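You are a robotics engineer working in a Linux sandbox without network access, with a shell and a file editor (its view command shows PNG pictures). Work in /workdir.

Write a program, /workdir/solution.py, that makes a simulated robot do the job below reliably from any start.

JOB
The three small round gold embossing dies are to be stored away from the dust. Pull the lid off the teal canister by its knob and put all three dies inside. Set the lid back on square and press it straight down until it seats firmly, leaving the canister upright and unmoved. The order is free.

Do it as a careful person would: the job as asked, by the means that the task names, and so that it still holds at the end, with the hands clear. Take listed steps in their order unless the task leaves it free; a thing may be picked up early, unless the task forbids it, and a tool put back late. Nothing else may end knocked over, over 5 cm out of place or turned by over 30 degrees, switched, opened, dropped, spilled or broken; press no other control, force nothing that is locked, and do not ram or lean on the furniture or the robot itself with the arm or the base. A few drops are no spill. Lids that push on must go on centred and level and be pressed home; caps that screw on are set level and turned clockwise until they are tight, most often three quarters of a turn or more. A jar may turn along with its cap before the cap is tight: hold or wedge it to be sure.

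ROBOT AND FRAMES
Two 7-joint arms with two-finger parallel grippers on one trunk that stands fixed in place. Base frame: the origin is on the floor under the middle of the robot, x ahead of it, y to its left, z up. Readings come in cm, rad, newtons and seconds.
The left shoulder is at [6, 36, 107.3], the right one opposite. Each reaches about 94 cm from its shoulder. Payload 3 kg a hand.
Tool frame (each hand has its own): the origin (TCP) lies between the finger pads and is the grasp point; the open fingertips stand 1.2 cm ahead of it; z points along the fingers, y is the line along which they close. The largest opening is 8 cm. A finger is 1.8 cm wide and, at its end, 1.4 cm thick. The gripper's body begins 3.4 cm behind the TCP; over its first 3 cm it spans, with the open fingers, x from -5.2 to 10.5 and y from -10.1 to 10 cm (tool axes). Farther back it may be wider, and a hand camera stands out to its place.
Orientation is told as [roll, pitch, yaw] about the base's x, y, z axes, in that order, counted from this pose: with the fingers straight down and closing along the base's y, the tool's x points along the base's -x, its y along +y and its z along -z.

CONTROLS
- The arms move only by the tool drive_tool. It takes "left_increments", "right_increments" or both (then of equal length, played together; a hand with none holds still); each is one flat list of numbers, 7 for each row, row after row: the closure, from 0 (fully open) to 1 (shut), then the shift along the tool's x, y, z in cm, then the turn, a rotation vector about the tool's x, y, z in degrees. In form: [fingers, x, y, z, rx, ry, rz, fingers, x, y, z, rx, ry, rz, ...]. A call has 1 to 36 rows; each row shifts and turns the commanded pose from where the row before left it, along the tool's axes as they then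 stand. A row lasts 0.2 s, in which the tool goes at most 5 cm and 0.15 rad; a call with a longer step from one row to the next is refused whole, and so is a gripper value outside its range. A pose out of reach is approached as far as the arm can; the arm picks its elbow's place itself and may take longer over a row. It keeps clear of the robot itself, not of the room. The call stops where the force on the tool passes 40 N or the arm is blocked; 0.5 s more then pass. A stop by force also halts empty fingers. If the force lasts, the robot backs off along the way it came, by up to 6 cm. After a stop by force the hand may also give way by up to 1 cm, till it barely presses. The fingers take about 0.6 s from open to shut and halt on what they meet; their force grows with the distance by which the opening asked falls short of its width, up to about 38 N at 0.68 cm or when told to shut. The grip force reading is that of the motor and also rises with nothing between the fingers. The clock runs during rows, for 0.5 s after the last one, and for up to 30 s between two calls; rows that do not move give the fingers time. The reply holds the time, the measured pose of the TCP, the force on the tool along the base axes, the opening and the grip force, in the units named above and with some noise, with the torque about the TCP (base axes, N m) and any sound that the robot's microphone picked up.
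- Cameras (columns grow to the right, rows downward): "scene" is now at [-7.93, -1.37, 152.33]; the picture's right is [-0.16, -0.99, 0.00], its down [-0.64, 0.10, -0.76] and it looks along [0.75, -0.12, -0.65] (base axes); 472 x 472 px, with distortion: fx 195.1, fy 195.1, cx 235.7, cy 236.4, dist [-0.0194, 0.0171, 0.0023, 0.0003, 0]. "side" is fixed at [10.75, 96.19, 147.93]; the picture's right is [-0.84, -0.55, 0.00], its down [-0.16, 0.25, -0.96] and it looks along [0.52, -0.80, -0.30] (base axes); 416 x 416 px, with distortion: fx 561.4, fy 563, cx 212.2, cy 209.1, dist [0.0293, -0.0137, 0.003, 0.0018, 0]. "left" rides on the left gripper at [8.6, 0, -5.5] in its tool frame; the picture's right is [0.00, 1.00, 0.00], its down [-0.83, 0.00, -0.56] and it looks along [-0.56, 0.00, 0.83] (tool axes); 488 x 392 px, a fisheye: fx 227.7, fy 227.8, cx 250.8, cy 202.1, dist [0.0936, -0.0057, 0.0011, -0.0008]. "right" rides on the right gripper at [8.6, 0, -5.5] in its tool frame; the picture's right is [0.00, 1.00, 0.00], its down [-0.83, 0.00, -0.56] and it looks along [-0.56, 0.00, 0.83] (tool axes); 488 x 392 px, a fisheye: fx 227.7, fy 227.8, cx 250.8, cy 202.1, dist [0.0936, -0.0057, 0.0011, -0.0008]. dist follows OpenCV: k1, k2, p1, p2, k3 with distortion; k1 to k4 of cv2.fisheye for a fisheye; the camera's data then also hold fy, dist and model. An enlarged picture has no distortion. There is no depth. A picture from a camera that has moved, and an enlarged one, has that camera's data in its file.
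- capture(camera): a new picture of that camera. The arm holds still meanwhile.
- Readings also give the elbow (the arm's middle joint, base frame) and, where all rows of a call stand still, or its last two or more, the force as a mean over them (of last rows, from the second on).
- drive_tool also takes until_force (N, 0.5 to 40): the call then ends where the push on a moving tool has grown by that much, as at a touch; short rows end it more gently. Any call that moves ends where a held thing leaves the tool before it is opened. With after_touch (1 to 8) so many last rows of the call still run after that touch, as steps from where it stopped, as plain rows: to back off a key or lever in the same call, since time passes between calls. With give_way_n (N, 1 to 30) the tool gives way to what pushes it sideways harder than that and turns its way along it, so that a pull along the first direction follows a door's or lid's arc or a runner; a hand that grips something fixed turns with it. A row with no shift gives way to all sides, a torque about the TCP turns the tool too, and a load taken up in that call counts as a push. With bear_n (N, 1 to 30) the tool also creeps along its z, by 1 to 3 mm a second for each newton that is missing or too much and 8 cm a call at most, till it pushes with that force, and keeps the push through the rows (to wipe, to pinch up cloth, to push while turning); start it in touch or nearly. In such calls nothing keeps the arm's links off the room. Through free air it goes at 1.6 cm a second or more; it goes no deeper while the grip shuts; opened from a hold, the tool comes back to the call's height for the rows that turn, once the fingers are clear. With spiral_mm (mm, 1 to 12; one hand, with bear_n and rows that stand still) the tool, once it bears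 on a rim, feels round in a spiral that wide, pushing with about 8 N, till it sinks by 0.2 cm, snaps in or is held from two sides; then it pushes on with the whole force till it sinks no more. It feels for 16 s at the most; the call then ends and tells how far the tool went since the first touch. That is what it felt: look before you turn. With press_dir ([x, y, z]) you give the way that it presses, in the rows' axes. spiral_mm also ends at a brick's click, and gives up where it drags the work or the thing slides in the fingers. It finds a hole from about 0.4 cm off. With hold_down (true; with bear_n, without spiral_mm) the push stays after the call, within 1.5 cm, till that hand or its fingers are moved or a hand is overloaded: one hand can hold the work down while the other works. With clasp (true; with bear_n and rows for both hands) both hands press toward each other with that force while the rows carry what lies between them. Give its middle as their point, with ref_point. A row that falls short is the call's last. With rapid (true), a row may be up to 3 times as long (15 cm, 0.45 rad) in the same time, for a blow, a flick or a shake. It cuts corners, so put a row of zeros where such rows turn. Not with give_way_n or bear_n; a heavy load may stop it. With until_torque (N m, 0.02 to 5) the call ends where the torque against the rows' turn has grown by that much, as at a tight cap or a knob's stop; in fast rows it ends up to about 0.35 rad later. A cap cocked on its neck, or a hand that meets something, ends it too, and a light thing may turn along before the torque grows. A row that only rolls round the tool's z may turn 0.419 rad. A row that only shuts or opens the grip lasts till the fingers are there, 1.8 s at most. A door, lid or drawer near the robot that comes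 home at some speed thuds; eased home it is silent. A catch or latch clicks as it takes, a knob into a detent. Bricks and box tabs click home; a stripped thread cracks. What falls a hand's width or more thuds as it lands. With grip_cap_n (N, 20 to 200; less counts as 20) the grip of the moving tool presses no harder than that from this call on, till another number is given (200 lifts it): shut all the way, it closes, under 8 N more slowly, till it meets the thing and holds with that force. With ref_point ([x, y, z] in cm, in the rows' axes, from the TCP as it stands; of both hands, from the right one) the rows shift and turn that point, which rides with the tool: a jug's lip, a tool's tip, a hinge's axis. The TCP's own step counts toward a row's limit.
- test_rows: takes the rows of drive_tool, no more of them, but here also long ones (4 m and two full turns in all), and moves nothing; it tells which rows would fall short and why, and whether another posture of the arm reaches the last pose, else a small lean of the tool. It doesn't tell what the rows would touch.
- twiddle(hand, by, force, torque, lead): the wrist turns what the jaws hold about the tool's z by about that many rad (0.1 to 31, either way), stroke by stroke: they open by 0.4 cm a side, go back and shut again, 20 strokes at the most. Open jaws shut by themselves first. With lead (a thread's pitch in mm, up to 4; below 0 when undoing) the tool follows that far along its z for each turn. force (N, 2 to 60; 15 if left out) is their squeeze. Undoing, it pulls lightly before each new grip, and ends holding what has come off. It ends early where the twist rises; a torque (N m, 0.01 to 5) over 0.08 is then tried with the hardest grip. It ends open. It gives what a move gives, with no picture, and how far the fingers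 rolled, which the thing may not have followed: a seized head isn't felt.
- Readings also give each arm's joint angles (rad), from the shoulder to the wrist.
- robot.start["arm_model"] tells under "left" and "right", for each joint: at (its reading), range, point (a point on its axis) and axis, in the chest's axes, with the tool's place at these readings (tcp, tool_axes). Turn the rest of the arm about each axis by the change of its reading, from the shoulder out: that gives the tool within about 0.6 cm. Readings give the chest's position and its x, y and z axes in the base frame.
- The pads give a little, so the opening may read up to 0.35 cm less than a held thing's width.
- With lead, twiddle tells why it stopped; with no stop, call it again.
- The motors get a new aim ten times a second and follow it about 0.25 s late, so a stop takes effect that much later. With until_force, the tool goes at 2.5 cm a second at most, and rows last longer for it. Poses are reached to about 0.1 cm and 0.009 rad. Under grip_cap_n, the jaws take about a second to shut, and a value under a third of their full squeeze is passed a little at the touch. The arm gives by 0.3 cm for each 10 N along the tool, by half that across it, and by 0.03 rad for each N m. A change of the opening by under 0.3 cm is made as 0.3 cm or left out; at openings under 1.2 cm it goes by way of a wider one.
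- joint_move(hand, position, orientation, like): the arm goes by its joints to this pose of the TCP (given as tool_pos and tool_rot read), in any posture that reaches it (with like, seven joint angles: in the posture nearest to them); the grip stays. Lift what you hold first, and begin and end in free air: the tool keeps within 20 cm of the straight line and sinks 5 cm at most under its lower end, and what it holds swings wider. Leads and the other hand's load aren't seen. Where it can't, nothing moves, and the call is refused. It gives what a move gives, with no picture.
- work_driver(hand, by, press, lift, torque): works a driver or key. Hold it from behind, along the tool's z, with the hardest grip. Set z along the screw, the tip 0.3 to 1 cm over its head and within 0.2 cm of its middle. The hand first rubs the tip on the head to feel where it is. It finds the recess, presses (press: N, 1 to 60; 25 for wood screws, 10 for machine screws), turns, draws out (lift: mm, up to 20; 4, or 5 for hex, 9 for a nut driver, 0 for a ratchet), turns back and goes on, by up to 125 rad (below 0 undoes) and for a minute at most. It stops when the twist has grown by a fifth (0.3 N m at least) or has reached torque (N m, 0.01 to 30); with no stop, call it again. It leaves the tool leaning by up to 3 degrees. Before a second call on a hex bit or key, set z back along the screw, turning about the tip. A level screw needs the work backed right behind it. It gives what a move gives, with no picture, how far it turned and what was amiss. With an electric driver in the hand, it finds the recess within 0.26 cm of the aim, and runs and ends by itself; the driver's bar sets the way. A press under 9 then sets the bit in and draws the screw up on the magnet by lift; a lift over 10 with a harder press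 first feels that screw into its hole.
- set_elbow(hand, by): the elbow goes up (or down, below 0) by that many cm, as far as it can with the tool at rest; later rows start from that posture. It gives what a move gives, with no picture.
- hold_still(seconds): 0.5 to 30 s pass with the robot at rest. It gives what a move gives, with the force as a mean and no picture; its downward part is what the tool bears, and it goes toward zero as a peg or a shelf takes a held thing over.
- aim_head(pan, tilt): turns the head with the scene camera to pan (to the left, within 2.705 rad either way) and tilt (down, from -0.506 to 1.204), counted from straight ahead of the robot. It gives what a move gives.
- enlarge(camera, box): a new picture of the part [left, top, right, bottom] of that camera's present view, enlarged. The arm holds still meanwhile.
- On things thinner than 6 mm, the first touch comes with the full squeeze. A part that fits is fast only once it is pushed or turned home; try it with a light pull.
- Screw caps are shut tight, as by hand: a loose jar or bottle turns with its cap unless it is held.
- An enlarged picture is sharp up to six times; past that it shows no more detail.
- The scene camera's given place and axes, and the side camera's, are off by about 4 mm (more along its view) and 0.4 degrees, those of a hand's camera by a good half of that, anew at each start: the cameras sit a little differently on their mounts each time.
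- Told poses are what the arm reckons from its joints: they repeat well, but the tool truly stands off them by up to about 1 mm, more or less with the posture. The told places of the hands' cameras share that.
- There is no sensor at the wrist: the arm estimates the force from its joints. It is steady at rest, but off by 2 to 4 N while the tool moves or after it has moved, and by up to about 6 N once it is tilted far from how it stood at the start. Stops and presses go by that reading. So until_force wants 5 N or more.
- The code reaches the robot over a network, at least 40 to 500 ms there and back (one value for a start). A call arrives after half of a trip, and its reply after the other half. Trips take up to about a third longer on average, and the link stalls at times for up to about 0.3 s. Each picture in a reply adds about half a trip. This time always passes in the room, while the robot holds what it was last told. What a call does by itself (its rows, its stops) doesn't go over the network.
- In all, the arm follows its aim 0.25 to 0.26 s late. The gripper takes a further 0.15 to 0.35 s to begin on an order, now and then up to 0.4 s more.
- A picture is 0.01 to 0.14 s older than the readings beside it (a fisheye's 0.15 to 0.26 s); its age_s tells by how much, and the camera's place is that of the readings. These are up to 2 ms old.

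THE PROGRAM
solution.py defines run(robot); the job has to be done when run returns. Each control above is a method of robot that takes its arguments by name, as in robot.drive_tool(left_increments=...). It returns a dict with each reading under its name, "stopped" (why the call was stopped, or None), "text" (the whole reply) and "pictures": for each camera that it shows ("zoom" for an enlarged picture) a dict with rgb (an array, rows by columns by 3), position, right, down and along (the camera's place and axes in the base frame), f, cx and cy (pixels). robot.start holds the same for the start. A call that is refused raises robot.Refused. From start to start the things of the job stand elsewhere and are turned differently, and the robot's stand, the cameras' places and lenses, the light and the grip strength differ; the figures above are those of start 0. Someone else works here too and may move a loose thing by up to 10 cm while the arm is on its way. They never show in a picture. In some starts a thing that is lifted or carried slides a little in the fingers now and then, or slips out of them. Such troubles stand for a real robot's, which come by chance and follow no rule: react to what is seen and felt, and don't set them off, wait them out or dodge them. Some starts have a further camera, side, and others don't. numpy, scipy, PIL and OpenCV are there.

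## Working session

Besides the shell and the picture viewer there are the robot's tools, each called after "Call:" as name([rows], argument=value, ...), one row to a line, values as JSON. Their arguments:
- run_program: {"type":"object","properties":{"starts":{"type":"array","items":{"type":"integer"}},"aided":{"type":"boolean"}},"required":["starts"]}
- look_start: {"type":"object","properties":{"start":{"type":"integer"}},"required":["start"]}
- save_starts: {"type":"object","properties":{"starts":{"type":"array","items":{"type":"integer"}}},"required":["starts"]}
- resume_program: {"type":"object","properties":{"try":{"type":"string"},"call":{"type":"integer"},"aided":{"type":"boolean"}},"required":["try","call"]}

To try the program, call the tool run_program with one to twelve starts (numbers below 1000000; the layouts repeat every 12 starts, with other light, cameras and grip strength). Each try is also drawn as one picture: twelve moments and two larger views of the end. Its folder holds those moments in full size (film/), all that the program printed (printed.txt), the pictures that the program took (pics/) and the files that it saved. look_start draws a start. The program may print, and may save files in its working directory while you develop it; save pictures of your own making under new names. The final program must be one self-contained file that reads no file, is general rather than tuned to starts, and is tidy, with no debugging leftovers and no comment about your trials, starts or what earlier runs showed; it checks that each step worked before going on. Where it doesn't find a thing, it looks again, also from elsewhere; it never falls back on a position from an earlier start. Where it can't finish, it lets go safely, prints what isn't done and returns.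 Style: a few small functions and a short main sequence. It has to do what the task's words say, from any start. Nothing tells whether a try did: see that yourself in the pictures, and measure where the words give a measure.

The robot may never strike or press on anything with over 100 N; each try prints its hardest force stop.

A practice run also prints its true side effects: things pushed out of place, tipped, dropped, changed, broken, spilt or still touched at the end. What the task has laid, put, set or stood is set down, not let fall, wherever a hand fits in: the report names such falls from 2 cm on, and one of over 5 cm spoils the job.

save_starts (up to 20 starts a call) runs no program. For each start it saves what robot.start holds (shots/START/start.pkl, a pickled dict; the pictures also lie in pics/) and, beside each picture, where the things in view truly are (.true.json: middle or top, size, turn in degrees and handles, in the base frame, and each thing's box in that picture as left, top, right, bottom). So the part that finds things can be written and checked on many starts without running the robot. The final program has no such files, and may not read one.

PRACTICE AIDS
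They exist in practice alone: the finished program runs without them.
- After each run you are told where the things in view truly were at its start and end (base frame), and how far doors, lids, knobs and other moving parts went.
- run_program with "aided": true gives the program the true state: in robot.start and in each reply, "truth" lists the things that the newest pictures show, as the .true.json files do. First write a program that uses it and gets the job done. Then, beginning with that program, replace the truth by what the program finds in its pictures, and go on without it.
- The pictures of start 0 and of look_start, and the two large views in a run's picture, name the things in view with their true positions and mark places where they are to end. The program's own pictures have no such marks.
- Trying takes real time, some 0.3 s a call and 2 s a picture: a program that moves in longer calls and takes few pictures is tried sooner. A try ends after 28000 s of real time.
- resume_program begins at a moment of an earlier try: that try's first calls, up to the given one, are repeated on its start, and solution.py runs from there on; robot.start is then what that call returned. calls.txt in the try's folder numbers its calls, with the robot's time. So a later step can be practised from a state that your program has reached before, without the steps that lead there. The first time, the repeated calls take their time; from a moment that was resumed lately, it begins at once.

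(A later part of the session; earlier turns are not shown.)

```bash
cd /workdir && cat main.py | sed -n 1,420p
```

```text
"""Store the three embossing dies in the teal canister and press its lid shut.

Lengths are in cm and in the base frame. Things are found in the hand cameras by fitting the outlines of their
round shapes to colour edges, and are looked at again right before each touch.
"""
import re
from collections import namedtuple
from itertools import product

import cv2
import numpy as np
from scipy import ndimage
from scipy.optimize import least_squares
from scipy.spatial.transform import Rotation

# A shape has a colour, two lists of circles (radius, height) for its body and for the part that lacks the colour,
# and the tilts at which it can lie toppled. A seated lid has the same origin as the canister, the middle of the rim.
Shape = namedtuple("Shape", "name colour body gap tilts")
Thing = namedtuple("Thing", "shape place axis")
Hold = namedtuple("Hold", "place axis width yaw", defaults=[None])  # where a thing can be grasped
Grip = namedtuple("Grip", "score hand axes shift")  # how a hand comes at a hold

CANISTER = Shape("canister", "teal", [(5.3, -13.5), (5.3, 0.0)], [(5.18, 0.0)], ())
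LID = Shape("lid", "teal", [(5.51, -1.36), (5.51, 0.23), (5.15, 0.6)], [(1.16, 2.27), (1.16, 2.84)], (152,))
DIE = Shape("die", "gold", [(1.94, 0.0), (1.94, 1.1)], [(0.6, 1.1), (0.6, 2.6)], (90, 135))

UP = np.array([0.0, 0.0, 1.0])
FINGERS_DOWN = np.diag([-1.0, 1.0, -1.0])
SIDES = {"left": 1, "right": -1}
HAND_BOXES = np.array([[[-5.2, -10.1, -40.0], [5.2, 10.1, -4.3]],  # the gripper's body and its camera, in tool axes
                       [[0.0, -3.0, -40.0], [10.5, 3.0, -4.2]]])
PAD = np.array([(x, y, z) for x in (-0.83, 0.83) for y in (4.03, 4.92) for z in (-0.5, 1.0)])  # with the jaws open
REACH = 70.5  # from shoulder to wrist, with the elbow still well bent
LEANS = (0, 8, 15, 22, 30)
HOME = (52, 34, 126)  # of the left hand; the right one mirrors it
OUTLOOKS = (HOME, (58, 17, 126), (56, 50, 128), (42, 22, 132))

KNOB_GRIP = 2.8  # heights of the grasp point above a thing's origin
STEM_GRIP = 2.75
LID_LIFT = 5.0
DIE_COUNT = 3
TRIES = 8

LOOSE = (1.0, 1.0, 1.0, 2.0, 2.0)  # how stiffly a fit holds x, y, z and the two tilts
LYING = (0.1, 0.1, 15.0, 10.0, 10.0)
TOPPLED = (0.1, 0.1, 15.0, 1.0, 1.0)
CELL = 0.25


class Trouble(Exception):
    """A step did not go as planned."""


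# ---------------------------------------------------------------- geometry

def unit(v):
    return v / np.linalg.norm(v, axis=-1, keepdims=True)


def degrees_between(a, b):
    return np.degrees(np.arccos(np.clip(a @ b, -1, 1)))


def tipped(axis):
    """The shortest rotation that takes UP to the axis."""
    x, y, z = axis
    k = 1 / (1 + max(z, -0.999))
    return np.array([[1 - k * x * x, -k * x * y, x], [-k * x * y, 1 - k * y * y, y], [-x, -y, z]])


def tool_axes(yaw, lean):
    """Fingers down, leaning forward about their closing line, then turned about the vertical."""
    return Rotation.from_euler("yz", [-lean, yaw], degrees=True).as_matrix() @ FINGERS_DOWN


def rings(thing, circles=None, count=40):
    """Points on a thing's circles, by default all of them."""
    turn = np.linspace(0, 2 * np.pi, count, endpoint=False)
    local = [np.c_[r * np.cos(turn), r * np.sin(turn), np.full(count, h)]
             for r, h in circles or thing.shape.body + thing.shape.gap]
    return thing.place + np.vstack(local) @ tipped(thing.axis).T


def middle(thing):
    return rings(thing, thing.shape.body).mean(axis=0)


def upright(thing):
    return thing.axis[2] > 0.85


def resting(shape, axis, eye, ray, level):
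    """The shape standing on that level with its middle on the ray."""
    probe = Thing(shape, np.zeros(3), axis)
    height = level + middle(probe)[2] - rings(probe)[:, 2].min()
    return Thing(shape, eye + ray * (height - eye[2]) / ray[2] - middle(probe), axis)


def in_hand(arm, thing):
    return Thing(thing.shape, (thing.place - arm.place) @ arm.axes, thing.axis @ arm.axes)


def in_base(arm, held):
    return Thing(held.shape, arm.place + arm.axes @ held.place, arm.axes @ held.axis)


def pose_for(held, goal, axes):
    """The tool pose, turned as little as may be from those axes, that brings the held thing to the goal."""
    axes = Rotation.align_vectors([goal.axis], [axes @ held.axis])[0].as_matrix() @ axes
    return goal.place - axes @ held.place, axes


# ---------------------------------------------------------------- seeing

def disc(radius):
    return cv2.getStructuringElement(cv2.MORPH_ELLIPSE, (2 * radius + 1,) * 2)


def over_half(strength, least):
    """Where a colour has about half the strength that it has close by, which is at its true edge."""
    peak = cv2.dilate(strength, disc(3))
    return (strength > 0.45 * peak) & (peak > least)


def colour_masks(rgb):
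    """Where a picture shows teal, gold, black and the bare bench, whatever the light."""
    image = cv2.GaussianBlur(rgb.astype(np.float32), (0, 0), 0.7)
    light = image.sum(axis=2)
    low, high = np.percentile(light, [65, 95])
    image /= np.median(image[(light >= low) & (light <= high)], axis=0)
    r, g, b = np.moveaxis(image, 2, 0)
    teal = over_half(np.minimum(g, b) - r - 0.3 * abs(g - b), 0.1)
    lettering = (cv2.morphologyEx(np.uint8(teal), cv2.MORPH_CLOSE, disc(9)) > 0) & (g > 0.5) & (r < 1.15 * b)
    gold = (g > 1.5 * b) & (r > 0.95 * g) & (g > 0.6 * r) & (r > 0.12)
    gold |= (cv2.dilate(np.uint8(gold), disc(2)) > 0) & over_half((r + g) / 2 - b, 0.1)
    smooth = cv2.GaussianBlur(image, (0, 0), 1.0)
    relief = cv2.morphologyEx(smooth[..., 1], cv2.MORPH_GRADIENT, disc(2))
    bare = (smooth.min(axis=2) > np.maximum(0.6, 0.8 * smooth.max(axis=2))) & (relief < 0.12)
    return {"teal": teal | lettering, "gold": gold, "black": image.mean(axis=2) < 0.42, "bare": bare}


class View:
    """A picture from a hand's fisheye camera."""

    def __init__(self, picture, shift=0.0):
        self.rgb = picture["rgb"]
        self.masks = colour_masks(self.rgb)
        self.eye = np.array(picture["position"], float) + shift
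        self.axes = np.array([picture[k] for k in ("right", "down", "along")], float)
        self.focal = np.array([picture["f"], picture["fy"]])
        self.centre = np.array([picture["cx"], picture["cy"]])
        self.angle = np.linspace(0, 1.6, 400)
        self.radius = self.angle * np.polyval([*picture["dist"][3::-1], 1], self.angle ** 2)

    def pixels(self, points):
        local = (points - self.eye) @ self.axes.T
        across = np.linalg.norm(local[..., :2], axis=-1, keepdims=True) + 1e-9
        radius = np.interp(np.arctan2(across, local[..., 2:]), self.angle, self.radius)
        return self.centre + self.focal * local[..., :2] * radius / across

    def rays(self, rows_and_columns):
        flat = (rows_and_columns[..., ::-1] - self.centre) / self.focal
        radius = np.linalg.norm(flat, axis=-1, keepdims=True) + 1e-9
        angle = np.interp(radius, self.radius, self.angle)
        return np.concatenate([flat / radius * np.sin(angle), np.cos(angle)], axis=-1) @ self.axes

    def sample(self, image, points):
        """What the image, laid out like this picture, shows at a grid of points."""
        return cv2.remap(np.uint8(image), np.float32(self.pixels(points)), None, cv2.INTER_LINEAR)

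    def shows(self, colour, points):
        return self.sample(self.masks[colour], points[None])[0] > 0

    def edge_rays(self, mask):
        return self.rays(np.vstack([np.argwhere(mask[:, 1:] != mask[:, :-1]) + [0, 0.5],
                                    np.argwhere(mask[1:] != mask[:-1]) + [0.5, 0]]))

    def beyond(self, points, rays):
        """By how many pixels each ray misses the convex outline of the points."""
        lines = unit(points - self.eye)
        local = lines @ tipped(unit(-lines.mean(axis=0)))
        corners = lines[cv2.convexHull(np.float32(local[:, :2] / local[:, 2:]), returnPoints=False)[:, 0]]
        normals = unit(np.cross(np.roll(corners, 1, axis=0), corners))
        return (rays @ normals.T).max(axis=1) * self.focal[0]

    def outside(self, things, rays):
        """By how many pixels each ray misses the coloured parts of the things."""
        misses = []
        for thing in things:
            miss = self.beyond(rings(thing, thing.shape.body), rays)
            if thing.axis @ (self.eye - thing.place) > 0:
                miss = np.maximum(miss, -self.beyond(rings(thing, thing.shape.gap), rays))
            misses.append(miss)
        return np.min(misses, axis=0)

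    def match(self, things):
        """How well the things cover their colour round about them, from 0 to 1."""
        mask = self.masks[things[0].shape.colour]
        window = np.zeros(mask.shape, np.uint8)
        for thing in things:
            cv2.fillConvexPoly(window, cv2.convexHull(np.int32(self.pixels(rings(thing)))), 1)
        spots = np.argwhere(cv2.dilate(window, disc(5)))
        spots = spots[::1 + len(spots) // 5000]
        expected, seen = self.outside(things, self.rays(spots)) < 0, mask[tuple(spots.T)]
        return (expected & seen).sum() / max((expected | seen).sum(), 1)

    def patches(self, shape, known, level):
        """Rays to the patches of the shape's colour that might be it and are no part of the known things."""
        mask = self.masks[shape.colour].copy()
        for thing in known:
            spots = np.argwhere(mask)
            mask[tuple(spots[self.beyond(rings(thing), self.rays(spots)) < 2].T)] = False
        count, labels = cv2.connectedComponents(cv2.dilate(np.uint8(mask), disc(1)))
        for label in range(1, count):
            spots = np.argwhere(mask & (labels == label))
            ray = unit(self.rays(spots).mean(axis=0))
            area = len(spots) * ((self.eye[2] - level) / ray[2] / self.focal[0]) ** 2
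            if ray[2] < -0.35 and 0.5 < area / shape.body[0][0] ** 2 < 40:
                yield ray


def settle(misses, edge_sets, stiffness, widest):
    """The steps that bring outlines onto edges, heeding ever nearer edges only. Strays count for little."""
    def errors(steps, edges, width):
        scaled = np.concatenate(misses(steps, edges)) / width
        return np.r_[np.sign(scaled) * np.sqrt(np.log1p(scaled ** 2)), steps * stiffness]

    steps = np.zeros(len(stiffness))
    for width in np.geomspace(widest, 1.0, 3):
        edges = [rays[abs(miss) < 3.5 * width] for rays, miss in zip(edge_sets, misses(steps, edge_sets))]
        edges = [rays[::1 + len(rays) // 400] for rays in edges]
        steps = least_squares(errors, steps, args=(edges, width), ftol=1e-3, max_nfev=25).x
    return steps


def fit(views, things, stiffness=LOOSE, joined=False):
    """Shift and tilt the things, singly or joined, till their outlines lie on the edges of their colour."""
    def moved(steps):
        return [Thing(t.shape, t.place + s[:3], unit(t.axis + tipped(t.axis)[:, :2] @ s[3:] / 10))
                for t, s in zip(things, np.resize(steps, (len(things), 5)))]

    def misses(steps, edge_sets):
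        return [view.outside(moved(steps), rays) for view, rays in zip(views, edge_sets)]

    shape, distance = things[0].shape, np.linalg.norm(things[0].place - views[0].eye)
    edge_sets = [view.edge_rays(view.masks[shape.colour]) for view in views]
    widest = np.clip(shape.body[0][0] * views[0].focal[0] / distance / 4, 2, 8)
    return moved(settle(misses, edge_sets, np.tile(stiffness, 1 if joined else len(things)), widest))


def grid(height):
    """A level grid of points ahead of the robot, as seen from above."""
    x, y = np.meshgrid(np.arange(170, 30, -CELL), np.arange(90, -90, -CELL), indexing="ij")
    return np.stack([x, y, np.full_like(x, height)], axis=-1)


def stereo_points(views):
    """Points on all that is not bare bench, from two views a short way apart along y."""
    left, right = sorted(views, key=lambda view: -view.eye[1])
    plane = grid(left.eye[2] - 52)
    matcher = cv2.StereoSGBM_create(0, 80, 7, P1=600, P2=4000, disp12MaxDiff=1, uniquenessRatio=12,
                                    speckleWindowSize=150, speckleRange=1, mode=cv2.STEREO_SGBM_MODE_HH)
    shift = matcher.compute(left.sample(left.rgb, plane), right.sample(right.rgb, plane)) / 16 * CELL
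    sure = (shift > 0) & (left.sample(~left.masks["bare"], plane) > 0)
    base = left.eye[1] - right.eye[1]
    return left.eye + (plane[sure] - left.eye) * (base / (base + shift[sure]))[:, None]


def solid_points(points, views, level):
    """The points thinned to a lattice, without strays and without those behind or under which the bench shows."""
    cells, counts = np.unique(np.round(points / 1.5).astype(int), axis=0, return_counts=True)
    probes = cells * 1.5, cells * [1.5, 1.5, 0] + level * UP
    clear = np.any([view.shows("bare", probe) for view in views for probe in probes], axis=0)
    cells = cells[(counts >= 10) & ~clear]
    lattice = np.zeros(np.ptp(cells, axis=0) + 1, bool)
    lattice[tuple((cells - cells.min(axis=0)).T)] = True
    labels = ndimage.label(lattice, np.ones((3, 3, 3)))[0][lattice]
    return cells[np.bincount(labels)[labels] >= 25] * 1.5


class Scene:
    """What is known of the bench and the things on it."""

    def __init__(self, pairs):
        points = np.vstack([stereo_points(pair) for pair in pairs])
        counts, heights = np.histogram(points[:, 2], np.arange(70, 115, 0.5))
        self.level = heights[counts.argmax()]
        self.canister, self.lid, self.dies = None, None, []
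        self.views = [pair[-1] for pair in pairs]
        self.find_canister(self.views)
        self.level = rings(self.canister)[:, 2].min()
        apart = np.linalg.norm(np.cross(points - self.canister.place, self.canister.axis), axis=1) > 8
        self.fixtures = solid_points(points[apart & (points[:, 2] > self.level + 2.5)], self.views, self.level)

    def find_canister(self, views, held=()):
        """Find the canister; returns the lid if that lies on it."""
        guesses = [resting(CANISTER, UP, view.eye, ray, self.level)
                   for view in views for ray in view.patches(CANISTER, held, self.level)]
        guesses += [self.canister] * bool(self.canister)
        trials = [fit(views, [guess, guess._replace(shape=LID)][:parts], joined=True)
                  for guess in guesses for parts in (1, 2)[:2 - len(held)]]
        scores = [np.mean([view.match([*things, *held]) for view in views]) for things in trials]
        if max(scores, default=0) < 0.65:
            raise Trouble("the canister is not in sight")
        self.canister, *lid = trials[np.argmax(scores)]
        return lid

    def lying(self, view, shape, ray):
        """The shape on the bench where the ray points, whichever way up it lies."""
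        def fitted(axis, stiffness):
            return fit([view], [resting(shape, axis, view.eye, ray, self.level)], stiffness)[0]

        trials = [fitted(UP, LYING)]
        knob_hidden = shape is LID and view.shows("teal", rings(trials[0], [(0.6, KNOB_GRIP)])).mean() > 0.5
        if knob_hidden or view.match(trials) < 0.75:
            trials += [fitted(-tool_axes(yaw, tilt)[:, 2], TOPPLED) for tilt in shape.tilts for yaw in range(0, 360, 45)]
        return max(trials, key=lambda trial: view.match([trial]) + 0.03 * upright(trial))

    def find_loose(self, views, shape, known, within):
        """All things of that shape on the bench, the clearest first."""
        trials = []
        for view in views:
            for ray in view.patches(shape, known, self.level):
                guess = resting(shape, UP, view.eye, ray, self.level)
                if np.linalg.norm(guess.place - self.canister.place) < within:
                    thing = self.lying(view, shape, ray)
                    bench_round_it = view.shows("bare", rings(guess, [(shape.body[0][0] + 2, 0)])).mean()
                    if view.match([thing]) > 0.5 and sum(v.match([thing]) for v in views) + bench_round_it > 1.2:
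                        trials.append((view.match([thing]), thing))
        found = []
        for _, thing in sorted(trials, key=lambda trial: -trial[0]):
            if all(np.linalg.norm(middle(thing) - middle(other)) > 3 for other in found):
                found.append(thing)
        return found

    def update(self, views):
        self.views = views
        lids = self.find_canister(views) or self.find_loose(views, LID, [self.canister], 70)
        self.lid = lids[0] if lids else None
        self.dies = self.find_loose(views, DIE, [self.canister, *lids[:1]], 45)

    def lid_is_on(self):
        return self.lid is not None and np.linalg.norm(self.lid.place - self.canister.place) < 6

    def look_at(self, view, thing):
        """The lid or die as a closer view shows it."""
        if thing is self.lid and self.lid_is_on():
            seen = self.canister, _ = fit([view], [self.canister, thing])
        elif thing.place[2] > self.level + 8:
            seen = fit([view], [thing])
        else:
            expected = unit(middle(thing) - view.eye)
            patches = sorted(view.patches(thing.shape, [], self.level), key=lambda ray: -ray @ expected)
            seen = max(([self.lying(view, thing.shape, ray)] for ray in [expected, *patches[:1]]), key=view.match)
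        if view.match(seen) < 0.65 or np.linalg.norm(middle(seen[-1]) - middle(thing)) > 4:
            raise Trouble(f"the {thing.shape.name} is not where it was")
        return seen[-1]

    def free_spots(self):
        """Places where the lid could lie on bare bench, each with the room round it."""
        plane = grid(self.level)
        room = np.max([cv2.distanceTransform(view.sample(view.masks["bare"], plane), cv2.DIST_L2, 5)
                       for view in self.views], axis=0) * CELL
        plane, room = plane[::8, ::8], room[::8, ::8]
        free = (room > 7) & (np.linalg.norm(plane - self.canister.place, axis=-1) < 55)
        return zip(plane[free] - LID.body[0][1] * UP, room[free])

    def obstacles(self, *exempt):
        points = [rings(t, count=16) for t in (self.lid, *self.dies) if t and t.shape not in exempt]
        if CANISTER not in exempt:
            (radius, foot), _ = CANISTER.body
            points.append(rings(self.canister, [(radius, height) for height in np.linspace(foot, 0, 18)], 24))
        return np.vstack([self.fixtures, *points, [0, 0, 0]])


# ---------------------------------------------------------------- planning grips

def from_shoulder(hand, place):
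    return place - [6, 36 * SIDES[hand], 107.3]


def stretch(hand, place, axes):
    """How far the wrist would be from the shoulder."""
    arm = from_shoulder(hand, place - 20.7 * axes[:, 2])
    return np.hypot(arm @ axes[:, 2], np.linalg.norm(arm @ axes[:, :2]) - 8.8)


def standoff(scene, place, axes):
    """The place drawn back along the fingers to a height at which a load clears the canister."""
    return place - axes[:, 2] * max(scene.canister.place[2] + 8 - place[2], 0) / max(-axes[2, 2], 0.5)


def room_round_hand(scene, place, axes, obstacles):
    local = (obstacles - place) @ axes
    lowest = (HAND_BOXES * axes[2]).min(axis=1).sum(axis=1).min()
    if place[2] + lowest < scene.level + 0.6:
        return -1
    return min(np.maximum(low - local, local - high).max(axis=1).min() for low, high in HAND_BOXES)


def best_grip(scene, hand, hold, obstacles, leans=LEANS, shifts=(0,)):
    """The way of coming at the hold that leaves most room and reach; it scores under 0 if none will do."""
    arm = from_shoulder(hand, hold.place)
    bearing = np.degrees(np.arctan2(arm[1], arm[0]))
    grips = [Grip(-100, hand, FINGERS_DOWN, 0)]
    for lean, turn, back in product(leans, range(-90, 91, 15), shifts):
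        axes = tipped(hold.axis) @ tool_axes(bearing + turn, lean)
        shift = back * tool_axes(bearing + turn, 0)[:, 0]
        place = hold.place + shift
        spare = REACH - max(stretch(hand, p, axes) for p in (place, place + 4 * UP, standoff(scene, place, axes)))
        if spare > 0 and (room := room_round_hand(scene, place, axes, obstacles)) > 0:
            askew = 0 if hold.yaw is None else abs((bearing + turn - hold.yaw + 90) % 180 - 90)
            awkward = lean / 12 + abs(turn) / 90 + abs(bearing) / 30 + askew / 10 + 2 * back
            grips.append(Grip(16 + min(room, 4) + min(spare, 2) - awkward, hand, axes, shift))
    return max(grips, key=lambda grip: grip.score)


def best_plan(plans, what):
    """Of plans that begin with two grips, the one whose weaker grip is best."""
    def worth(plan):
```

```bash
cd /workdir && cat main.py | sed -n 420,900p
```

```text
    def worth(plan):
        return 2 * min(plan[0].score, plan[1].score) + max(plan[0].score, plan[1].score)

    plans = [plan for plan in plans if min(plan[0].score, plan[1].score) > 0]
    if not plans:
        raise Trouble(f"no hand has the room and reach for {what}")
    return max(plans, key=worth)


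def knob(lid):
    return Hold(lid.place + KNOB_GRIP * lid.axis, lid.axis, 2.0)


def lid_plan(scene, goals):
    """Grips for taking the lid and for putting it at one of the goals (lid, drawback), and that goal."""
    here, there = scene.obstacles(LID), scene.obstacles(LID, *[CANISTER] * (not scene.lid_is_on()))
    plans = []
    for hand, lean in product(SIDES, LEANS[:-1]):
        take = best_grip(scene, hand, knob(scene.lid), here, [lean])
        for goal, drawback in goals if take.score > 0 else []:
            put = best_grip(scene, hand, knob(goal), there, [lean])
            plans.append((take, put._replace(score=put.score - drawback), goal))
    return best_plan(plans, "the lid")


def parking_goals(scene):
    """Where the lid may wait: with room, beside the canister and away from the dies."""
    goals = []
    for place, room in scene.free_spots():
        away = min([np.linalg.norm(die.place - place) for die in scene.dies] + [17])
        offset = abs(place - scene.canister.place)
        goals.append((Thing(LID, place, UP), max(10 - room, 0) + (17 - away) / 2 + offset[0] / 8 + offset[1] / 10))
    return sorted(goals, key=lambda goal: goal[1])[:40]


def wall_plan(scene, hands=SIDES):
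    """A grip for pinching the wall of the upturned lid, and the hold."""
    lid, obstacles, plans = scene.lid, scene.obstacles(LID), []
    for hand, place in product(hands, rings(lid, [(5.4, -1.0)], 24)):
        out = unit(place - lid.place + lid.axis)
        hold = Hold(place, UP, 0.2, np.degrees(np.arctan2(-out[0], out[1])))
        if abs(out[2]) < 0.13:
            grip = best_grip(scene, hand, hold, obstacles, LEANS[:3])
            plans += [(grip, grip, hold)] * int(abs(grip.axes[:, 1] @ out) > 0.95)
    return best_plan(plans, "the upturned lid")[1:]


def die_hold(scene, die):
    """A die is held by its stem, or across its disc if toppled."""
    if upright(die):
        return Hold(die.place + STEM_GRIP * UP, UP, 1.2)
    place = np.maximum(middle(die), [-np.inf, -np.inf, scene.level + 1.8])
    return Hold(place, UP, 4.0, np.degrees(np.arctan2(die.axis[1], die.axis[0])))


def die_plan(scene, dies, hands=SIDES):
    """Grips for taking one of the dies and for putting it into the canister, and that die."""
    here, there = scene.obstacles(), scene.obstacles(CANISTER)
    mouth = Hold(scene.canister.place, scene.canister.axis, 0)
    return best_plan([(best_grip(scene, hand, die_hold(scene, die), here, shifts=(0, 0.7)),
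                       best_grip(scene, hand, mouth, there), die) for hand, die in product(hands, dies)], "a die")


def release_point(canister, axes, width):
    """The grasp point as deep in the canister's mouth as the hand goes."""
    lean = np.radians(degrees_between(-axes[:, 2], canister.axis))
    return canister.place - canister.axis * min((2.7 - 5.3 * np.sin(lean)) / np.cos(lean), 3.2 - 0.6 * width)


# ---------------------------------------------------------------- moving

class Arm:
    """One arm with its gripper and camera."""

    def __init__(self, robot, hand):
        self.robot, self.hand = robot, hand
        self.closure = 0.0
        self.held_width = None  # None with empty fingers
        self.rest = None  # the pose at which the load can be put down
        self.sounds = []
        self.mount = np.zeros(3)
        self.read(robot.start)

    def read(self, reply):
        self.place = np.array(reply[self.hand + "_tool_pos"], float)
        self.axes = Rotation.from_euler("xyz", reply[self.hand + "_tool_rot"]).as_matrix() @ FINGERS_DOWN
        self.width = reply[self.hand + "_grip_width"]
        dropped = "left the tool" in (reply.get("stopped") or "")
        if self.held_width is not None and (dropped or self.width < self.held_width / 2 - 0.2):
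            self.held_width = None
            raise Trouble("the load slipped out of the fingers")

    def listen(self, reply):
        self.sounds += re.findall("pop|snap", " ".join(re.findall("heard.*", reply["text"])))
        return reply

    def look(self):
        picture = self.listen(self.robot.capture(camera=self.hand))["pictures"][self.hand]
        return View(picture, self.axes @ self.mount)

    def calibrate(self, views):
        """Correct the camera's place on its mount, and the views, by where they show the open finger pads."""
        def misses(shift, edge_sets):
            pads = [self.place + (PAD * [1, side, 1] - shift) @ self.axes.T for side in (-1, 1)]
            return [np.min([views[-1].beyond(pad, rays) for pad in pads], axis=0) for rays in edge_sets]

        black = np.all([view.masks["black"] for view in views], axis=0)
        shift = settle(misses, [views[-1].edge_rays(black)], np.full(3, 4.0), 4)
        self.mount += shift
        for view in views:
            view.eye += self.axes @ shift

    def drive(self, steps, **options):
        rows = [float(value) for step in [*steps, np.zeros(6)] for value in (self.closure, *step)]
        reply = self.listen(self.robot.drive_tool(**{self.hand + "_increments": rows}, **options))
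        self.read(reply)
        return reply["stopped"]

    def move(self, place, axes=None, step=4.0, touch=None):
        """Go straight to the pose. With touch, stop at that force, and tell whether it came."""
        axes = self.axes if axes is None else axes
        if stretch(self.hand, place, axes) > REACH + 0.8:
            raise Trouble("the place is out of reach")
        for _ in range(2):
            shift, turn = (place - self.place) @ self.axes, Rotation.from_matrix(self.axes.T @ axes).as_rotvec()
            count = min(int(max(np.linalg.norm(shift) / step, np.linalg.norm(turn) / 0.12)) + 1, 35)
            steps = [np.r_[Rotation.from_rotvec(-turn * i / count).apply(shift), np.degrees(turn)] / count
                     for i in range(count)]
            if touch:
                return bool(self.drive(steps, until_force=touch))
            if self.drive(steps):
                raise Trouble("the arm met something")
            if np.linalg.norm(place - self.place) < 0.6:
                return False
        raise Trouble("the arm did not get there")

    def open_to(self, width):
        self.held_width, self.closure = None, 1 - width / 8
        self.drive([np.zeros(6)] * 2)

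    def grasp(self, place, axes, width):
        """Ease up to the pose and shut the fingers on something that should be about that wide."""
        self.move(place, axes, step=0.12, touch=8)
        self.closure = 1.0
        self.drive([np.zeros(6)] * 4)
        if not 0.7 * width - 0.3 < self.width < width + 0.6:
            self.open_to(width + 2)
            raise Trouble("the fingers missed")
        self.held_width, self.rest = self.width, (self.place, self.axes)

    def back_off(self, distance):
        self.move(self.place - distance * self.axes[:, 2])

    def go_home(self, place=HOME):
        place = np.array(place) * [1, SIDES[self.hand], 1]
        if np.linalg.norm(place - self.place) > 0.5:
            self.move(place, tool_axes(0, 8))


# ---------------------------------------------------------------- the job

class Job:
    def __init__(self, robot):
        self.arms = {hand: Arm(robot, hand) for hand in SIDES}
        self.troubles = (Trouble, robot.Refused)
        self.scene = None
        self.stored = 0
        self.press = 12

    def look_from(self, outlook):
        for arm in self.arms.values():
            arm.go_home(outlook)
        return [arm.look() for arm in self.arms.values()]

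    def study_bench(self):
        for x, y, z in OUTLOOKS:
            pairs = list(zip(self.look_from((x, y + 8, z)), self.look_from((x, y, z))))
            for arm, pair in zip(self.arms.values(), pairs):
                arm.calibrate(pair)
            try:
                self.scene = Scene(pairs)
                return
            except Trouble:
                continue
        raise Trouble("the canister is not in sight")

    def survey(self, wanted=lambda scene: True):
        """Look the bench over, from one outlook after another, till the wanted thing is seen."""
        seen = False
        for outlook in OUTLOOKS:
            try:
                self.scene.update(self.look_from(outlook))
                seen = wanted(self.scene)
            except Trouble:
                continue
            if seen:
                break
        for arm in self.arms.values():
            arm.go_home()
        return seen

    def hover(self, arm, place, axes):
        arm.move(standoff(self.scene, place, axes), axes)

    def rise(self, arm):
        if arm.place[2] < self.scene.canister.place[2] + 7:
            self.hover(arm, arm.place, arm.axes)

    def put_down(self, arm):
        place, axes = arm.rest
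        self.rise(arm)
        self.hover(arm, place, axes)
        arm.move(place + 1.5 * UP)
        arm.move(place - 1.5 * UP, step=0.15, touch=7)
        arm.open_to(arm.width + 2.5)

    def withdraw(self):
        """Put down whatever is still held and bring both hands clear."""
        for arm in self.arms.values() if self.scene else []:
            if arm.held_width is not None:
                self.put_down(arm)
            self.rise(arm)
            arm.closure = 0.0
            arm.go_home()

    def attempt(self, step):
        """Carry out a step, starting it afresh after any trouble; tells whether it worked."""
        for _ in range(TRIES):
            try:
                self.withdraw()
                step()
                return True
            except self.troubles as trouble:
                print(f"{step.__name__}: {trouble}")
        return False

    def grasp_knob(self, arm, axes):
        """Close in on the lid, looking on the way, and grasp it; returns the lid as held."""
        scene = self.scene
        relative, hold = tipped(scene.lid.axis).T @ axes, knob(scene.lid)
        arm.closure = 0.3
        for gap in (max(10, np.linalg.norm(standoff(scene, hold.place, axes) - hold.place)), 4):
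            arm.move(hold.place - gap * axes[:, 2], axes)
            scene.lid = scene.look_at(arm.look(), scene.lid)
            if scene.lid.axis @ hold.axis < 0.8:
                raise Trouble("the lid lies another way up")
            axes, hold = tipped(scene.lid.axis) @ relative, knob(scene.lid)
        arm.grasp(hold.place, axes, hold.width)
        held = in_hand(arm, scene.lid)
        return held._replace(place=held.place * [1, 0, 1])

    def take_lid(self, grip):
        """Raise the lid clear of what it lies on; returns the arm and the lid as held."""
        arm = self.arms[grip.hand]
        held = self.grasp_knob(arm, grip.axes)
        start = arm.place
        arm.move(start + 1.8 * self.scene.lid.axis, step=0.6)
        arm.move(start + LID_LIFT * UP)
        return arm, held

    def open_canister(self):
        scene = self.scene
        if not self.survey():
            raise Trouble("the canister is not in sight")
        if scene.lid_is_on():
            take, put, goal = lid_plan(scene, parking_goals(scene))
            arm, held = self.take_lid(take)
            canister, lid = fit([arm.look()], [scene.canister, in_base(arm, held)])
            if canister.place[2] > scene.canister.place[2] + 2:
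                raise Trouble("the lid did not come off")
            arm.rest = pose_for(in_hand(arm, lid), goal, put.axes)
            self.put_down(arm)

    def store_dies(self):
        """Store one die after another till none is left on the bench."""
        while self.survey(lambda scene: scene.dies or self.stored >= DIE_COUNT) and self.scene.dies:
            self.drop_in(*self.take_die())
            self.withdraw()

    def take_die(self):
        """Pick up the handiest die; returns the arm and the tool's axes for the canister's mouth."""
        scene = self.scene
        take, _, die = die_plan(scene, scene.dies)
        arm = self.arms[take.hand]
        self.hover(arm, die_hold(scene, die).place, take.axes)
        take, put, die = die_plan(scene, [scene.look_at(arm.look(), die)], [take.hand])
        hold = die_hold(scene, die)
        arm.closure = 1 - (hold.width + 2) / 8
        self.hover(arm, hold.place + take.shift, take.axes)
        arm.move(hold.place + take.shift - 3.5 * take.axes[:, 2])
        closer = die_hold(scene, scene.look_at(arm.look(), die))
        if np.linalg.norm(closer.place - hold.place) > 1.5 or closer.width != hold.width:
            raise Trouble("the die has moved")
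        arm.grasp(closer.place + take.shift, take.axes, hold.width)
        self.rise(arm)
        return arm, put.axes

    def drop_in(self, arm, axes):
        """Lower the held die into the canister as far as the hand goes and let go of it."""
        for _ in range(TRIES):
            self.hover(arm, release_point(self.scene.canister, axes, arm.width), axes)
            if self.canister_stays(arm):
                place = release_point(self.scene.canister, axes, arm.width)
                arm.move(place - 1.5 * axes[:, 2], step=2)
                arm.move(place, step=0.4, touch=8)
                if self.canister_stays(arm):
                    arm.open_to(arm.width + 1.3)
                    self.stored += 1
                    return
                self.rise(arm)
        raise Trouble("the canister does not stay put")

    def other(self, arm):
        return next(other for other in self.arms.values() if other is not arm)

    def canister_stays(self, arm):
        """Look at the open canister again; tells whether it is where it was."""
        view, before = arm.look(), self.scene.canister
        self.scene.canister, = fit([view], [before])
        if view.match([self.scene.canister]) < 0.7:
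            self.scene.find_canister([self.other(arm).look()])
        return np.linalg.norm((self.scene.canister.place - before.place)[:2]) < 1

    def pinch_lid(self):
        """Lift the upturned lid by its wall; returns the arm and the lid as held."""
        scene = self.scene
        grip, hold = wall_plan(scene)
        arm = self.arms[grip.hand]
        self.hover(arm, hold.place, grip.axes)
        scene.lid = scene.look_at(arm.look(), scene.lid)
        grip, hold = wall_plan(scene, [grip.hand])
        arm.closure = 0.6
        self.hover(arm, hold.place, grip.axes)
        arm.move(hold.place - 3 * grip.axes[:, 2])
        arm.grasp(hold.place, grip.axes, hold.width)
        held = in_hand(arm, scene.lid)
        self.rise(arm)
        return arm, held

    def turn_lid_over(self):
        """Hand the upturned lid to the other arm, which takes the knob and lays it down where both arms reach it."""
        scene = self.scene
        giver, held = self.pinch_lid()
        taker = self.other(giver)
        put, _, goal = best_plan([(*[best_grip(scene, arm.hand, knob(goal), scene.obstacles(LID), [0])
                                     for arm in (taker, giver)], goal) for goal, _ in parking_goals(scene)], "the lid")
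        giver.go_home()
        scene.lid = Thing(LID, scene.canister.place * [1, 0, 1] + [-15, 0, 15], np.array([0, SIDES[taker.hand], 0]))
        giver.move(*pose_for(held, scene.lid, giver.axes))
        held = self.grasp_knob(taker, tipped(scene.lid.axis) @ FINGERS_DOWN)
        taker.rest = pose_for(held, goal, put.axes)
        giver.open_to(3)
        giver.back_off(10)
        giver.go_home()
        self.withdraw()

    def align_lid(self, arm, held):
        """Bring the held lid square and right above the rim; returns it as held."""
        scene = self.scene
        for _ in range(TRIES):
            arm.move(*pose_for(held, scene.canister._replace(place=scene.canister.place + LID_LIFT * UP), arm.axes))
            view = arm.look()
            canister, lid = fit([view], [scene.canister, in_base(arm, held)])
            held = in_hand(arm, lid)
            if view.match([canister, lid]) < 0.8:
                scene.find_canister([self.other(arm).look()], [lid])
                continue
            scene.canister = canister
            if np.linalg.norm((lid.place - canister.place)[:2]) < 0.5 and degrees_between(lid.axis, canister.axis) < 3:
                return held
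        raise Trouble("the lid cannot be lined up with the canister")

    def press_lid(self, arm, held):
        """Press the lid down along the canister's axis, let go, and make sure that it has snapped in."""
        scene = self.scene
        seat, axes = pose_for(held, scene.canister, arm.axes)
        arm.move(seat + 2.2 * scene.canister.axis, axes, step=1)
        arm.sounds.clear()
        arm.move(seat - 2.2 * scene.canister.axis, axes, step=0.12, touch=self.press)
        self.press = min(self.press + 6, 30)
        arm.open_to(4.5)
        arm.back_off(8)
        scene.lid = scene.canister._replace(shape=LID)
        lid = scene.look_at(arm.look(), scene.lid)
        if arm.sounds[-1:] != ["snap"] or degrees_between(lid.axis, scene.canister.axis) > 6:
            raise Trouble("the lid did not seat")

    def close_canister(self):
        scene = self.scene
        if not self.survey(lambda scene: scene.lid):
            raise Trouble("the lid is not in sight")
        if scene.lid.axis[2] < 0:
            self.turn_lid_over()
            raise Trouble("the lid lay upside down and was turned over")
        take, put, _ = lid_plan(scene, [(scene.canister._replace(shape=LID), 0)])
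        arm, held = self.take_lid(take)
        if not scene.lid_is_on():
            self.rise(arm)
            self.hover(arm, knob(scene.canister).place, put.axes)
        self.press_lid(arm, self.align_lid(arm, held))


def run(robot):
    job = Job(robot)
    opened = job.attempt(job.study_bench) and job.attempt(job.open_canister)
    cleared = opened and job.attempt(job.store_dies)
    closed = opened and job.attempt(job.close_canister)
    job.attempt(job.withdraw)
    if not cleared or job.stored < DIE_COUNT:
        print(f"Not done: only {job.stored} of {DIE_COUNT} dies are known to be in the canister.")
    if not closed:
        print("Not done: the lid was not pressed home.")
```

```bash
cd /workdir && for f in dbg.py drop.py mk.sh summ.py off.py t15.py t12.py ed.py; do echo "=== $f"; cat $f; done; ls runs | tail -30
```

```text
=== dbg.py


# ---- development logging
import sys, pickle, traceback
np.set_printoptions(precision=2, suppress=True, linewidth=200)
_log = open("log.txt", "w")
_views = []
_truth = {}
def _p(*a):
    print(*a, file=_log, flush=True)
def _where():
    return ">".join(f.name for f in traceback.extract_stack()[:-2] if f.name not in ("run", "_run", "attempt", "drive", "<module>", "<listcomp>") and "solution" in f.filename)
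class _Spy:
    def __init__(s, r): s._r = r; s.start = r.start; s.Refused = r.Refused; s.n = 0
    def __getattr__(s, name):
        def call(**k):
            out = getattr(s._r, name)(**k); s.n += 1
            h = k.get("camera") or k.get("hand") or ("left" if "left_increments" in k else "right")
            extra = [x[:170] for x in out["text"].split("\n") if not x.startswith(("t:", "left_", "right_", "chest", "head pan", "left joints", "right joints", "pictur", "camera", "stops so far")) and x]
            if name == "capture":
                _views.append({**out["pictures"][h], "truth": out.get("truth"), "n": s.n, "where": _where()})
                T = [(t["name"][-3:], t["centre"], t["tilt"]) for t in out.get("truth") or [] if t["name"] in ("lid", "canister", "embossing die")]
                _p(s.n, "", h[0], _where(), f"view{len(_views)-1}", T, [x for x in extra if x.startswith("heard")])
            else:
                _p(s.n, out["t"], h[0], _where(), out[h + "_tool_pos"], np.degrees(out[h + "_tool_rot"]).round().tolist(), "F", out[h + "_wrist_force"], "w", out[h + "_grip_width"], "q4", round(out[h + "_joint angles"][3], 2), extra or "")
            return out
        return call
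_fit = fit
def fit(views, things, *a, **k):
    out = _fit(views, things, *a, **k)
    w = _where()
    if not any(x in w for x in ("find_", "update")) and not (things[0].shape is DIE and abs(things[0].axis[2] - .0) < 1e-6 or abs(things[0].axis[2] + .7314) < 1e-3):
        _p("      fit", *[f"{t.shape.name} {t.place} {np.degrees(t.axis[:2]).round(1)}" for t in out], f"m={views[0].match(out):.2f}")
    return out
_update = Scene.update
_look = Arm.look
def _lk(self):
    v = _look(self); _views[-1]["position"] = v.eye; return v
Arm.look = _lk
_cal = Arm.calibrate
def _cl(self, views):
    _cal(self, views); _p("      mount", self.hand, self.mount)
Arm.calibrate = _cl
def _upd(self, views):
    _update(self, views)
    _p("      scene", round(self.level, 2), self.canister.place, np.degrees(self.canister.axis[:2]).round(1), "lid", self.lid and self.lid.place, "dies", *[d.place[:2] for d in self.dies])
Scene.update = _upd
_print = print
def print(*a, **k):
    _print(*a, **k)
    if "file" not in k: _print("!!!", *a, file=_log, flush=True)
_run = run
def run(robot):
    try:
        _run(_Spy(robot))
    finally:
        pickle.dump(_views, open("views.pkl", "wb"))
=== drop.py

# ---- practice harness: open the jaws somewhere on a carry
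_move = Arm.move
_state = {"n": 0, "rng": None}
def _mv(self, place, axes=None, step=4.0, touch=None):
    if _state["rng"] is None:
        _state["rng"] = np.random.default_rng(int(abs(self.robot.start["left_tool_pos"][0] * 1e4 + self.robot.start["pictures"]["left"]["f"] * 1e3)) + SEED)
    rng = _state["rng"]
    kind = self.held_width and ("lid" if 1.6 < self.held_width < 2.5 else "die")
    if kind in DROPS and DROPS[kind] > 0 and not touch and np.linalg.norm((place - self.place)[:2]) > 8 and self.place[2] > 108 and place[2] > 108 and rng.random() < 0.8:
        DROPS[kind] -= 1
        axes = self.axes if axes is None else axes
        f = rng.uniform(0.1, 0.95)
        shift, turn = (place - self.place) @ self.axes, Rotation.from_matrix(self.axes.T @ axes).as_rotvec()
        count = min(int(max(np.linalg.norm(shift) / step, np.linalg.norm(turn) / 0.12)) + 1, 35)
        steps = [np.r_[Rotation.from_rotvec(-turn * i / count).apply(shift), np.degrees(turn)] / count for i in range(count)]
        k = int(f * count); k0 = max(k - 1, 0)
        rows = [float(v) for i, s in enumerate(steps[:k + 2] + [np.zeros(6)] * 3) for v in (1.0 if i < k0 else 0.4, *s)]
        self.held_width = None; self.closure = 0.4
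        self.read(self.listen(self.robot.drive_tool(**{self.hand + "_increments": rows})))
        raise Trouble(f"DROPPED {kind} f={f:.2f} at {self.place.round()}")
    return _move(self, place, axes, step, touch)
Arm.move = _mv
=== mk.sh
#!/bin/bash
# mk.sh [lid drops] [die drops] [seed]
if [ -z "$1" ]; then cat main.py dbg.py > solution.py; else (cat main.py dbg.py drop.py; echo "DROPS={'lid':$1,'die':$2}; SEED=${3:-0}; TRIES=14") > solution.py; fi
python3 -c "import solution"; rm -f log.txt
=== summ.py
import sys,re,glob,ast,numpy as np
def show(d):
    L=open(d+'/log.txt').read().split('\n'); out=[]; truth=None; last=None; pend=False
    for i,l in enumerate(L):
        m=re.match(r'(\d+)  ([lr]) (\S*) view(\d+) (\[.*\]) (\[.*\])$',l)
        if m:
            T=ast.literal_eval(m[5]); truth=T or truth
            if pend and 'survey' in m[3] and m[2]=='r':
                pend=False; out.append('{'+' '.join(f"{t[0]}{np.round(t[1]).astype(int).tolist()}/{t[2]}".replace(' ','') for t in truth if t[0]!='ter')+'}')
            if m[6]!='[]': out.append(f'#{m[1]}{m[6]}')
            continue
        if l.startswith('!!!'): out.append('\n   '+l[4:]+' ::'); pend=True; continue
        m=re.match(r'(\d+) ([\d.]+) ([lr]) (\S*) (\[.*?\]) (\[.*?\]) F (\[.*?\]) w ([\d.-]+) q4 ([\d.-]+) ?(.*)$',l)
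        if m:
            last=m; p=np.array(ast.literal_eval(m[5])); F=np.array(ast.literal_eval(m[7])); ex=m[10]
            if m[4].endswith('grasp') and truth:
                k='lid' if 'lid' in m[4] else 'die'
                c=[np.array(t[1]) for t in truth if t[0]==k]
                if c:
                    c=min(c,key=lambda c:np.linalg.norm(c-p)); out.append(f'{m[3]}{k}{np.round(p-c,1).tolist()}w{m[8]}'.replace(' ',''))
            elif m[4].endswith('grasp'): out.append(f'{m[3]}G z{p[2]:.1f} w{m[8]}')
            if ex:
                e=ex.replace('the force on the tool changed by as much as was asked','touch').replace('the held thing left the tool','SLIP')
                e=re.sub(r"[\[\]'\"]|heard: |stopped in | \(\w+ hand\):|; the commanded.*",'',e)
                out.append(f'#{m[1]}:{e[:90]}'+(f' F{np.linalg.norm(F):.0f}' if 'touch' in e else '')+(f' @{p.round().tolist()}' if 'SLIP' in e else ''))
    print(d.split('/')[-1],f'{last[1]} calls {last[2]}s:',' '.join(out))
for a in sys.argv[1:]:
    for d in sorted(glob.glob(f'runs/{a}*')): show(d)
=== off.py
import pickle,sys
from main import *
from ov import overlay
from tile import tile
np.set_printoptions(precision=1,suppress=True,linewidth=200)
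def g(x):
    e=Rotation.from_matrix(x.axes@FINGERS_DOWN).as_euler('xyz',degrees=True); return f"{x.hand[0]} y{e[2]:.0f} l{-e[1]:.0f} s{x.score:.1f}"
def load(run):
    V=pickle.load(open(f'runs/{run}/views.pkl','rb'))
    sc=Scene([(View(V[0]),View(V[2])),(View(V[1]),View(V[3]))]); return V,sc
def at(V,n): return [i for i,v in enumerate(V) if v['n']>=n][0]
=== t15.py
from off import *
import glob,time
for d in sorted(glob.glob('runs/01[569]_*')):
    run=d[5:]; t0=time.time(); V,sc=load(run); sc.update([View(V[4]),View(V[5])]); c=sc.canister.place; t1=time.time()
    a,b,goal=lid_plan(sc,parking_goals(sc)); out=[run[-2:],len(sc.fixtures),'LID',g(a),'>',g(b),(goal.place-c)[:2].round()]; t2=time.time()
    sc.lid=goal
    for d in sc.dies:
        try: a,b,_=die_plan(sc,[d]); out+=['|',(d.place-c)[:2].round(),'' if upright(d) else 'TOPPLED',g(a),'>',g(b)[1:-5],'SHIFT' if np.any(a.shift) else '']
        except Trouble: out+=['| x',d.place]
    print(*out,f"{t1-t0:.1f} {t2-t1:.1f} {time.time()-t2:.1f}s")
=== t12.py
import pickle,glob,re,sys
import main
from main import *
np.set_printoptions(precision=2,suppress=True,linewidth=200)
cases=[]
for d in sorted(glob.glob('runs/01[56]_*')):
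    V=pickle.load(open(d+'/views.pkl','rb'))
    for v in V:
        if v['where'].endswith('store_die>_lk>look'):
            view=View(v); ds=[np.array(t['centre'])-[0,0,1.3] for t in v['truth'] if t['name']=='embossing die' and t['tilt']==0 and t['centre'][2]<91.5]
            if not ds: continue
            p=max(ds,key=lambda p:unit(p-view.eye)@view.axes[2]); 
            cases.append((view,p,np.linalg.norm(p-view.eye)))
print(len(cases))
for r,h,sr,sh in ((2,1.25,.6,2.6),(1.94,1.25,.6,2.6),(1.94,1.1,.6,2.6),(1.97,1.1,.6,2.6),(2,1.0,.6,2.6)):
    S=Shape('die','gold',[(r,0),(r,h)],[(sr,h),(sr,sh)])
    for near in (1,0):
        E=[];M=[]
        for view,p,dist in cases:
            if (dist<18)==near:
                t,=fit([view],[Thing(S,p+[.1,.1,-.1],UP)],LYING); e=t.place-p; f=unit((p-view.eye)*[1,1,0]); E.append([e@f,np.cross(f,e)[2],e[2]]); M.append(view.match([t]))
        print(r,h,'near' if near else 'far',len(E),np.mean(E,0),np.std(E,0),np.round(np.mean(M),3))
=== ed.py
class Ed:
    def __init__(s,f='main.py'): s.f=f; s.t=open(f).read()
    def __call__(s,a,b):
        assert s.t.count(a)==1,(s.t.count(a),a)
        s.t=s.t.replace(a,b)
    def span(s,a,b,new):
        i=s.t.index(a); j=s.t.index(b,i) if b else len(s.t); s.t=s.t[:i]+new+s.t[j:]
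    def save(s): open(s.f,'w').write(s.t)
005_start25
006_start25
007_start30
008_start26
009_start25
010_start30
011_start26
011_start27
012_start27
013_start26
014_start26
015_start24
015_start25
015_start27
015_start28
015_start29
015_start30
016_start31
016_start32
016_start33
016_start34
016_start35
016_start38
017_start31
018_start31
019_start36
019_start44
019_start46
019_start47
020_start32
```

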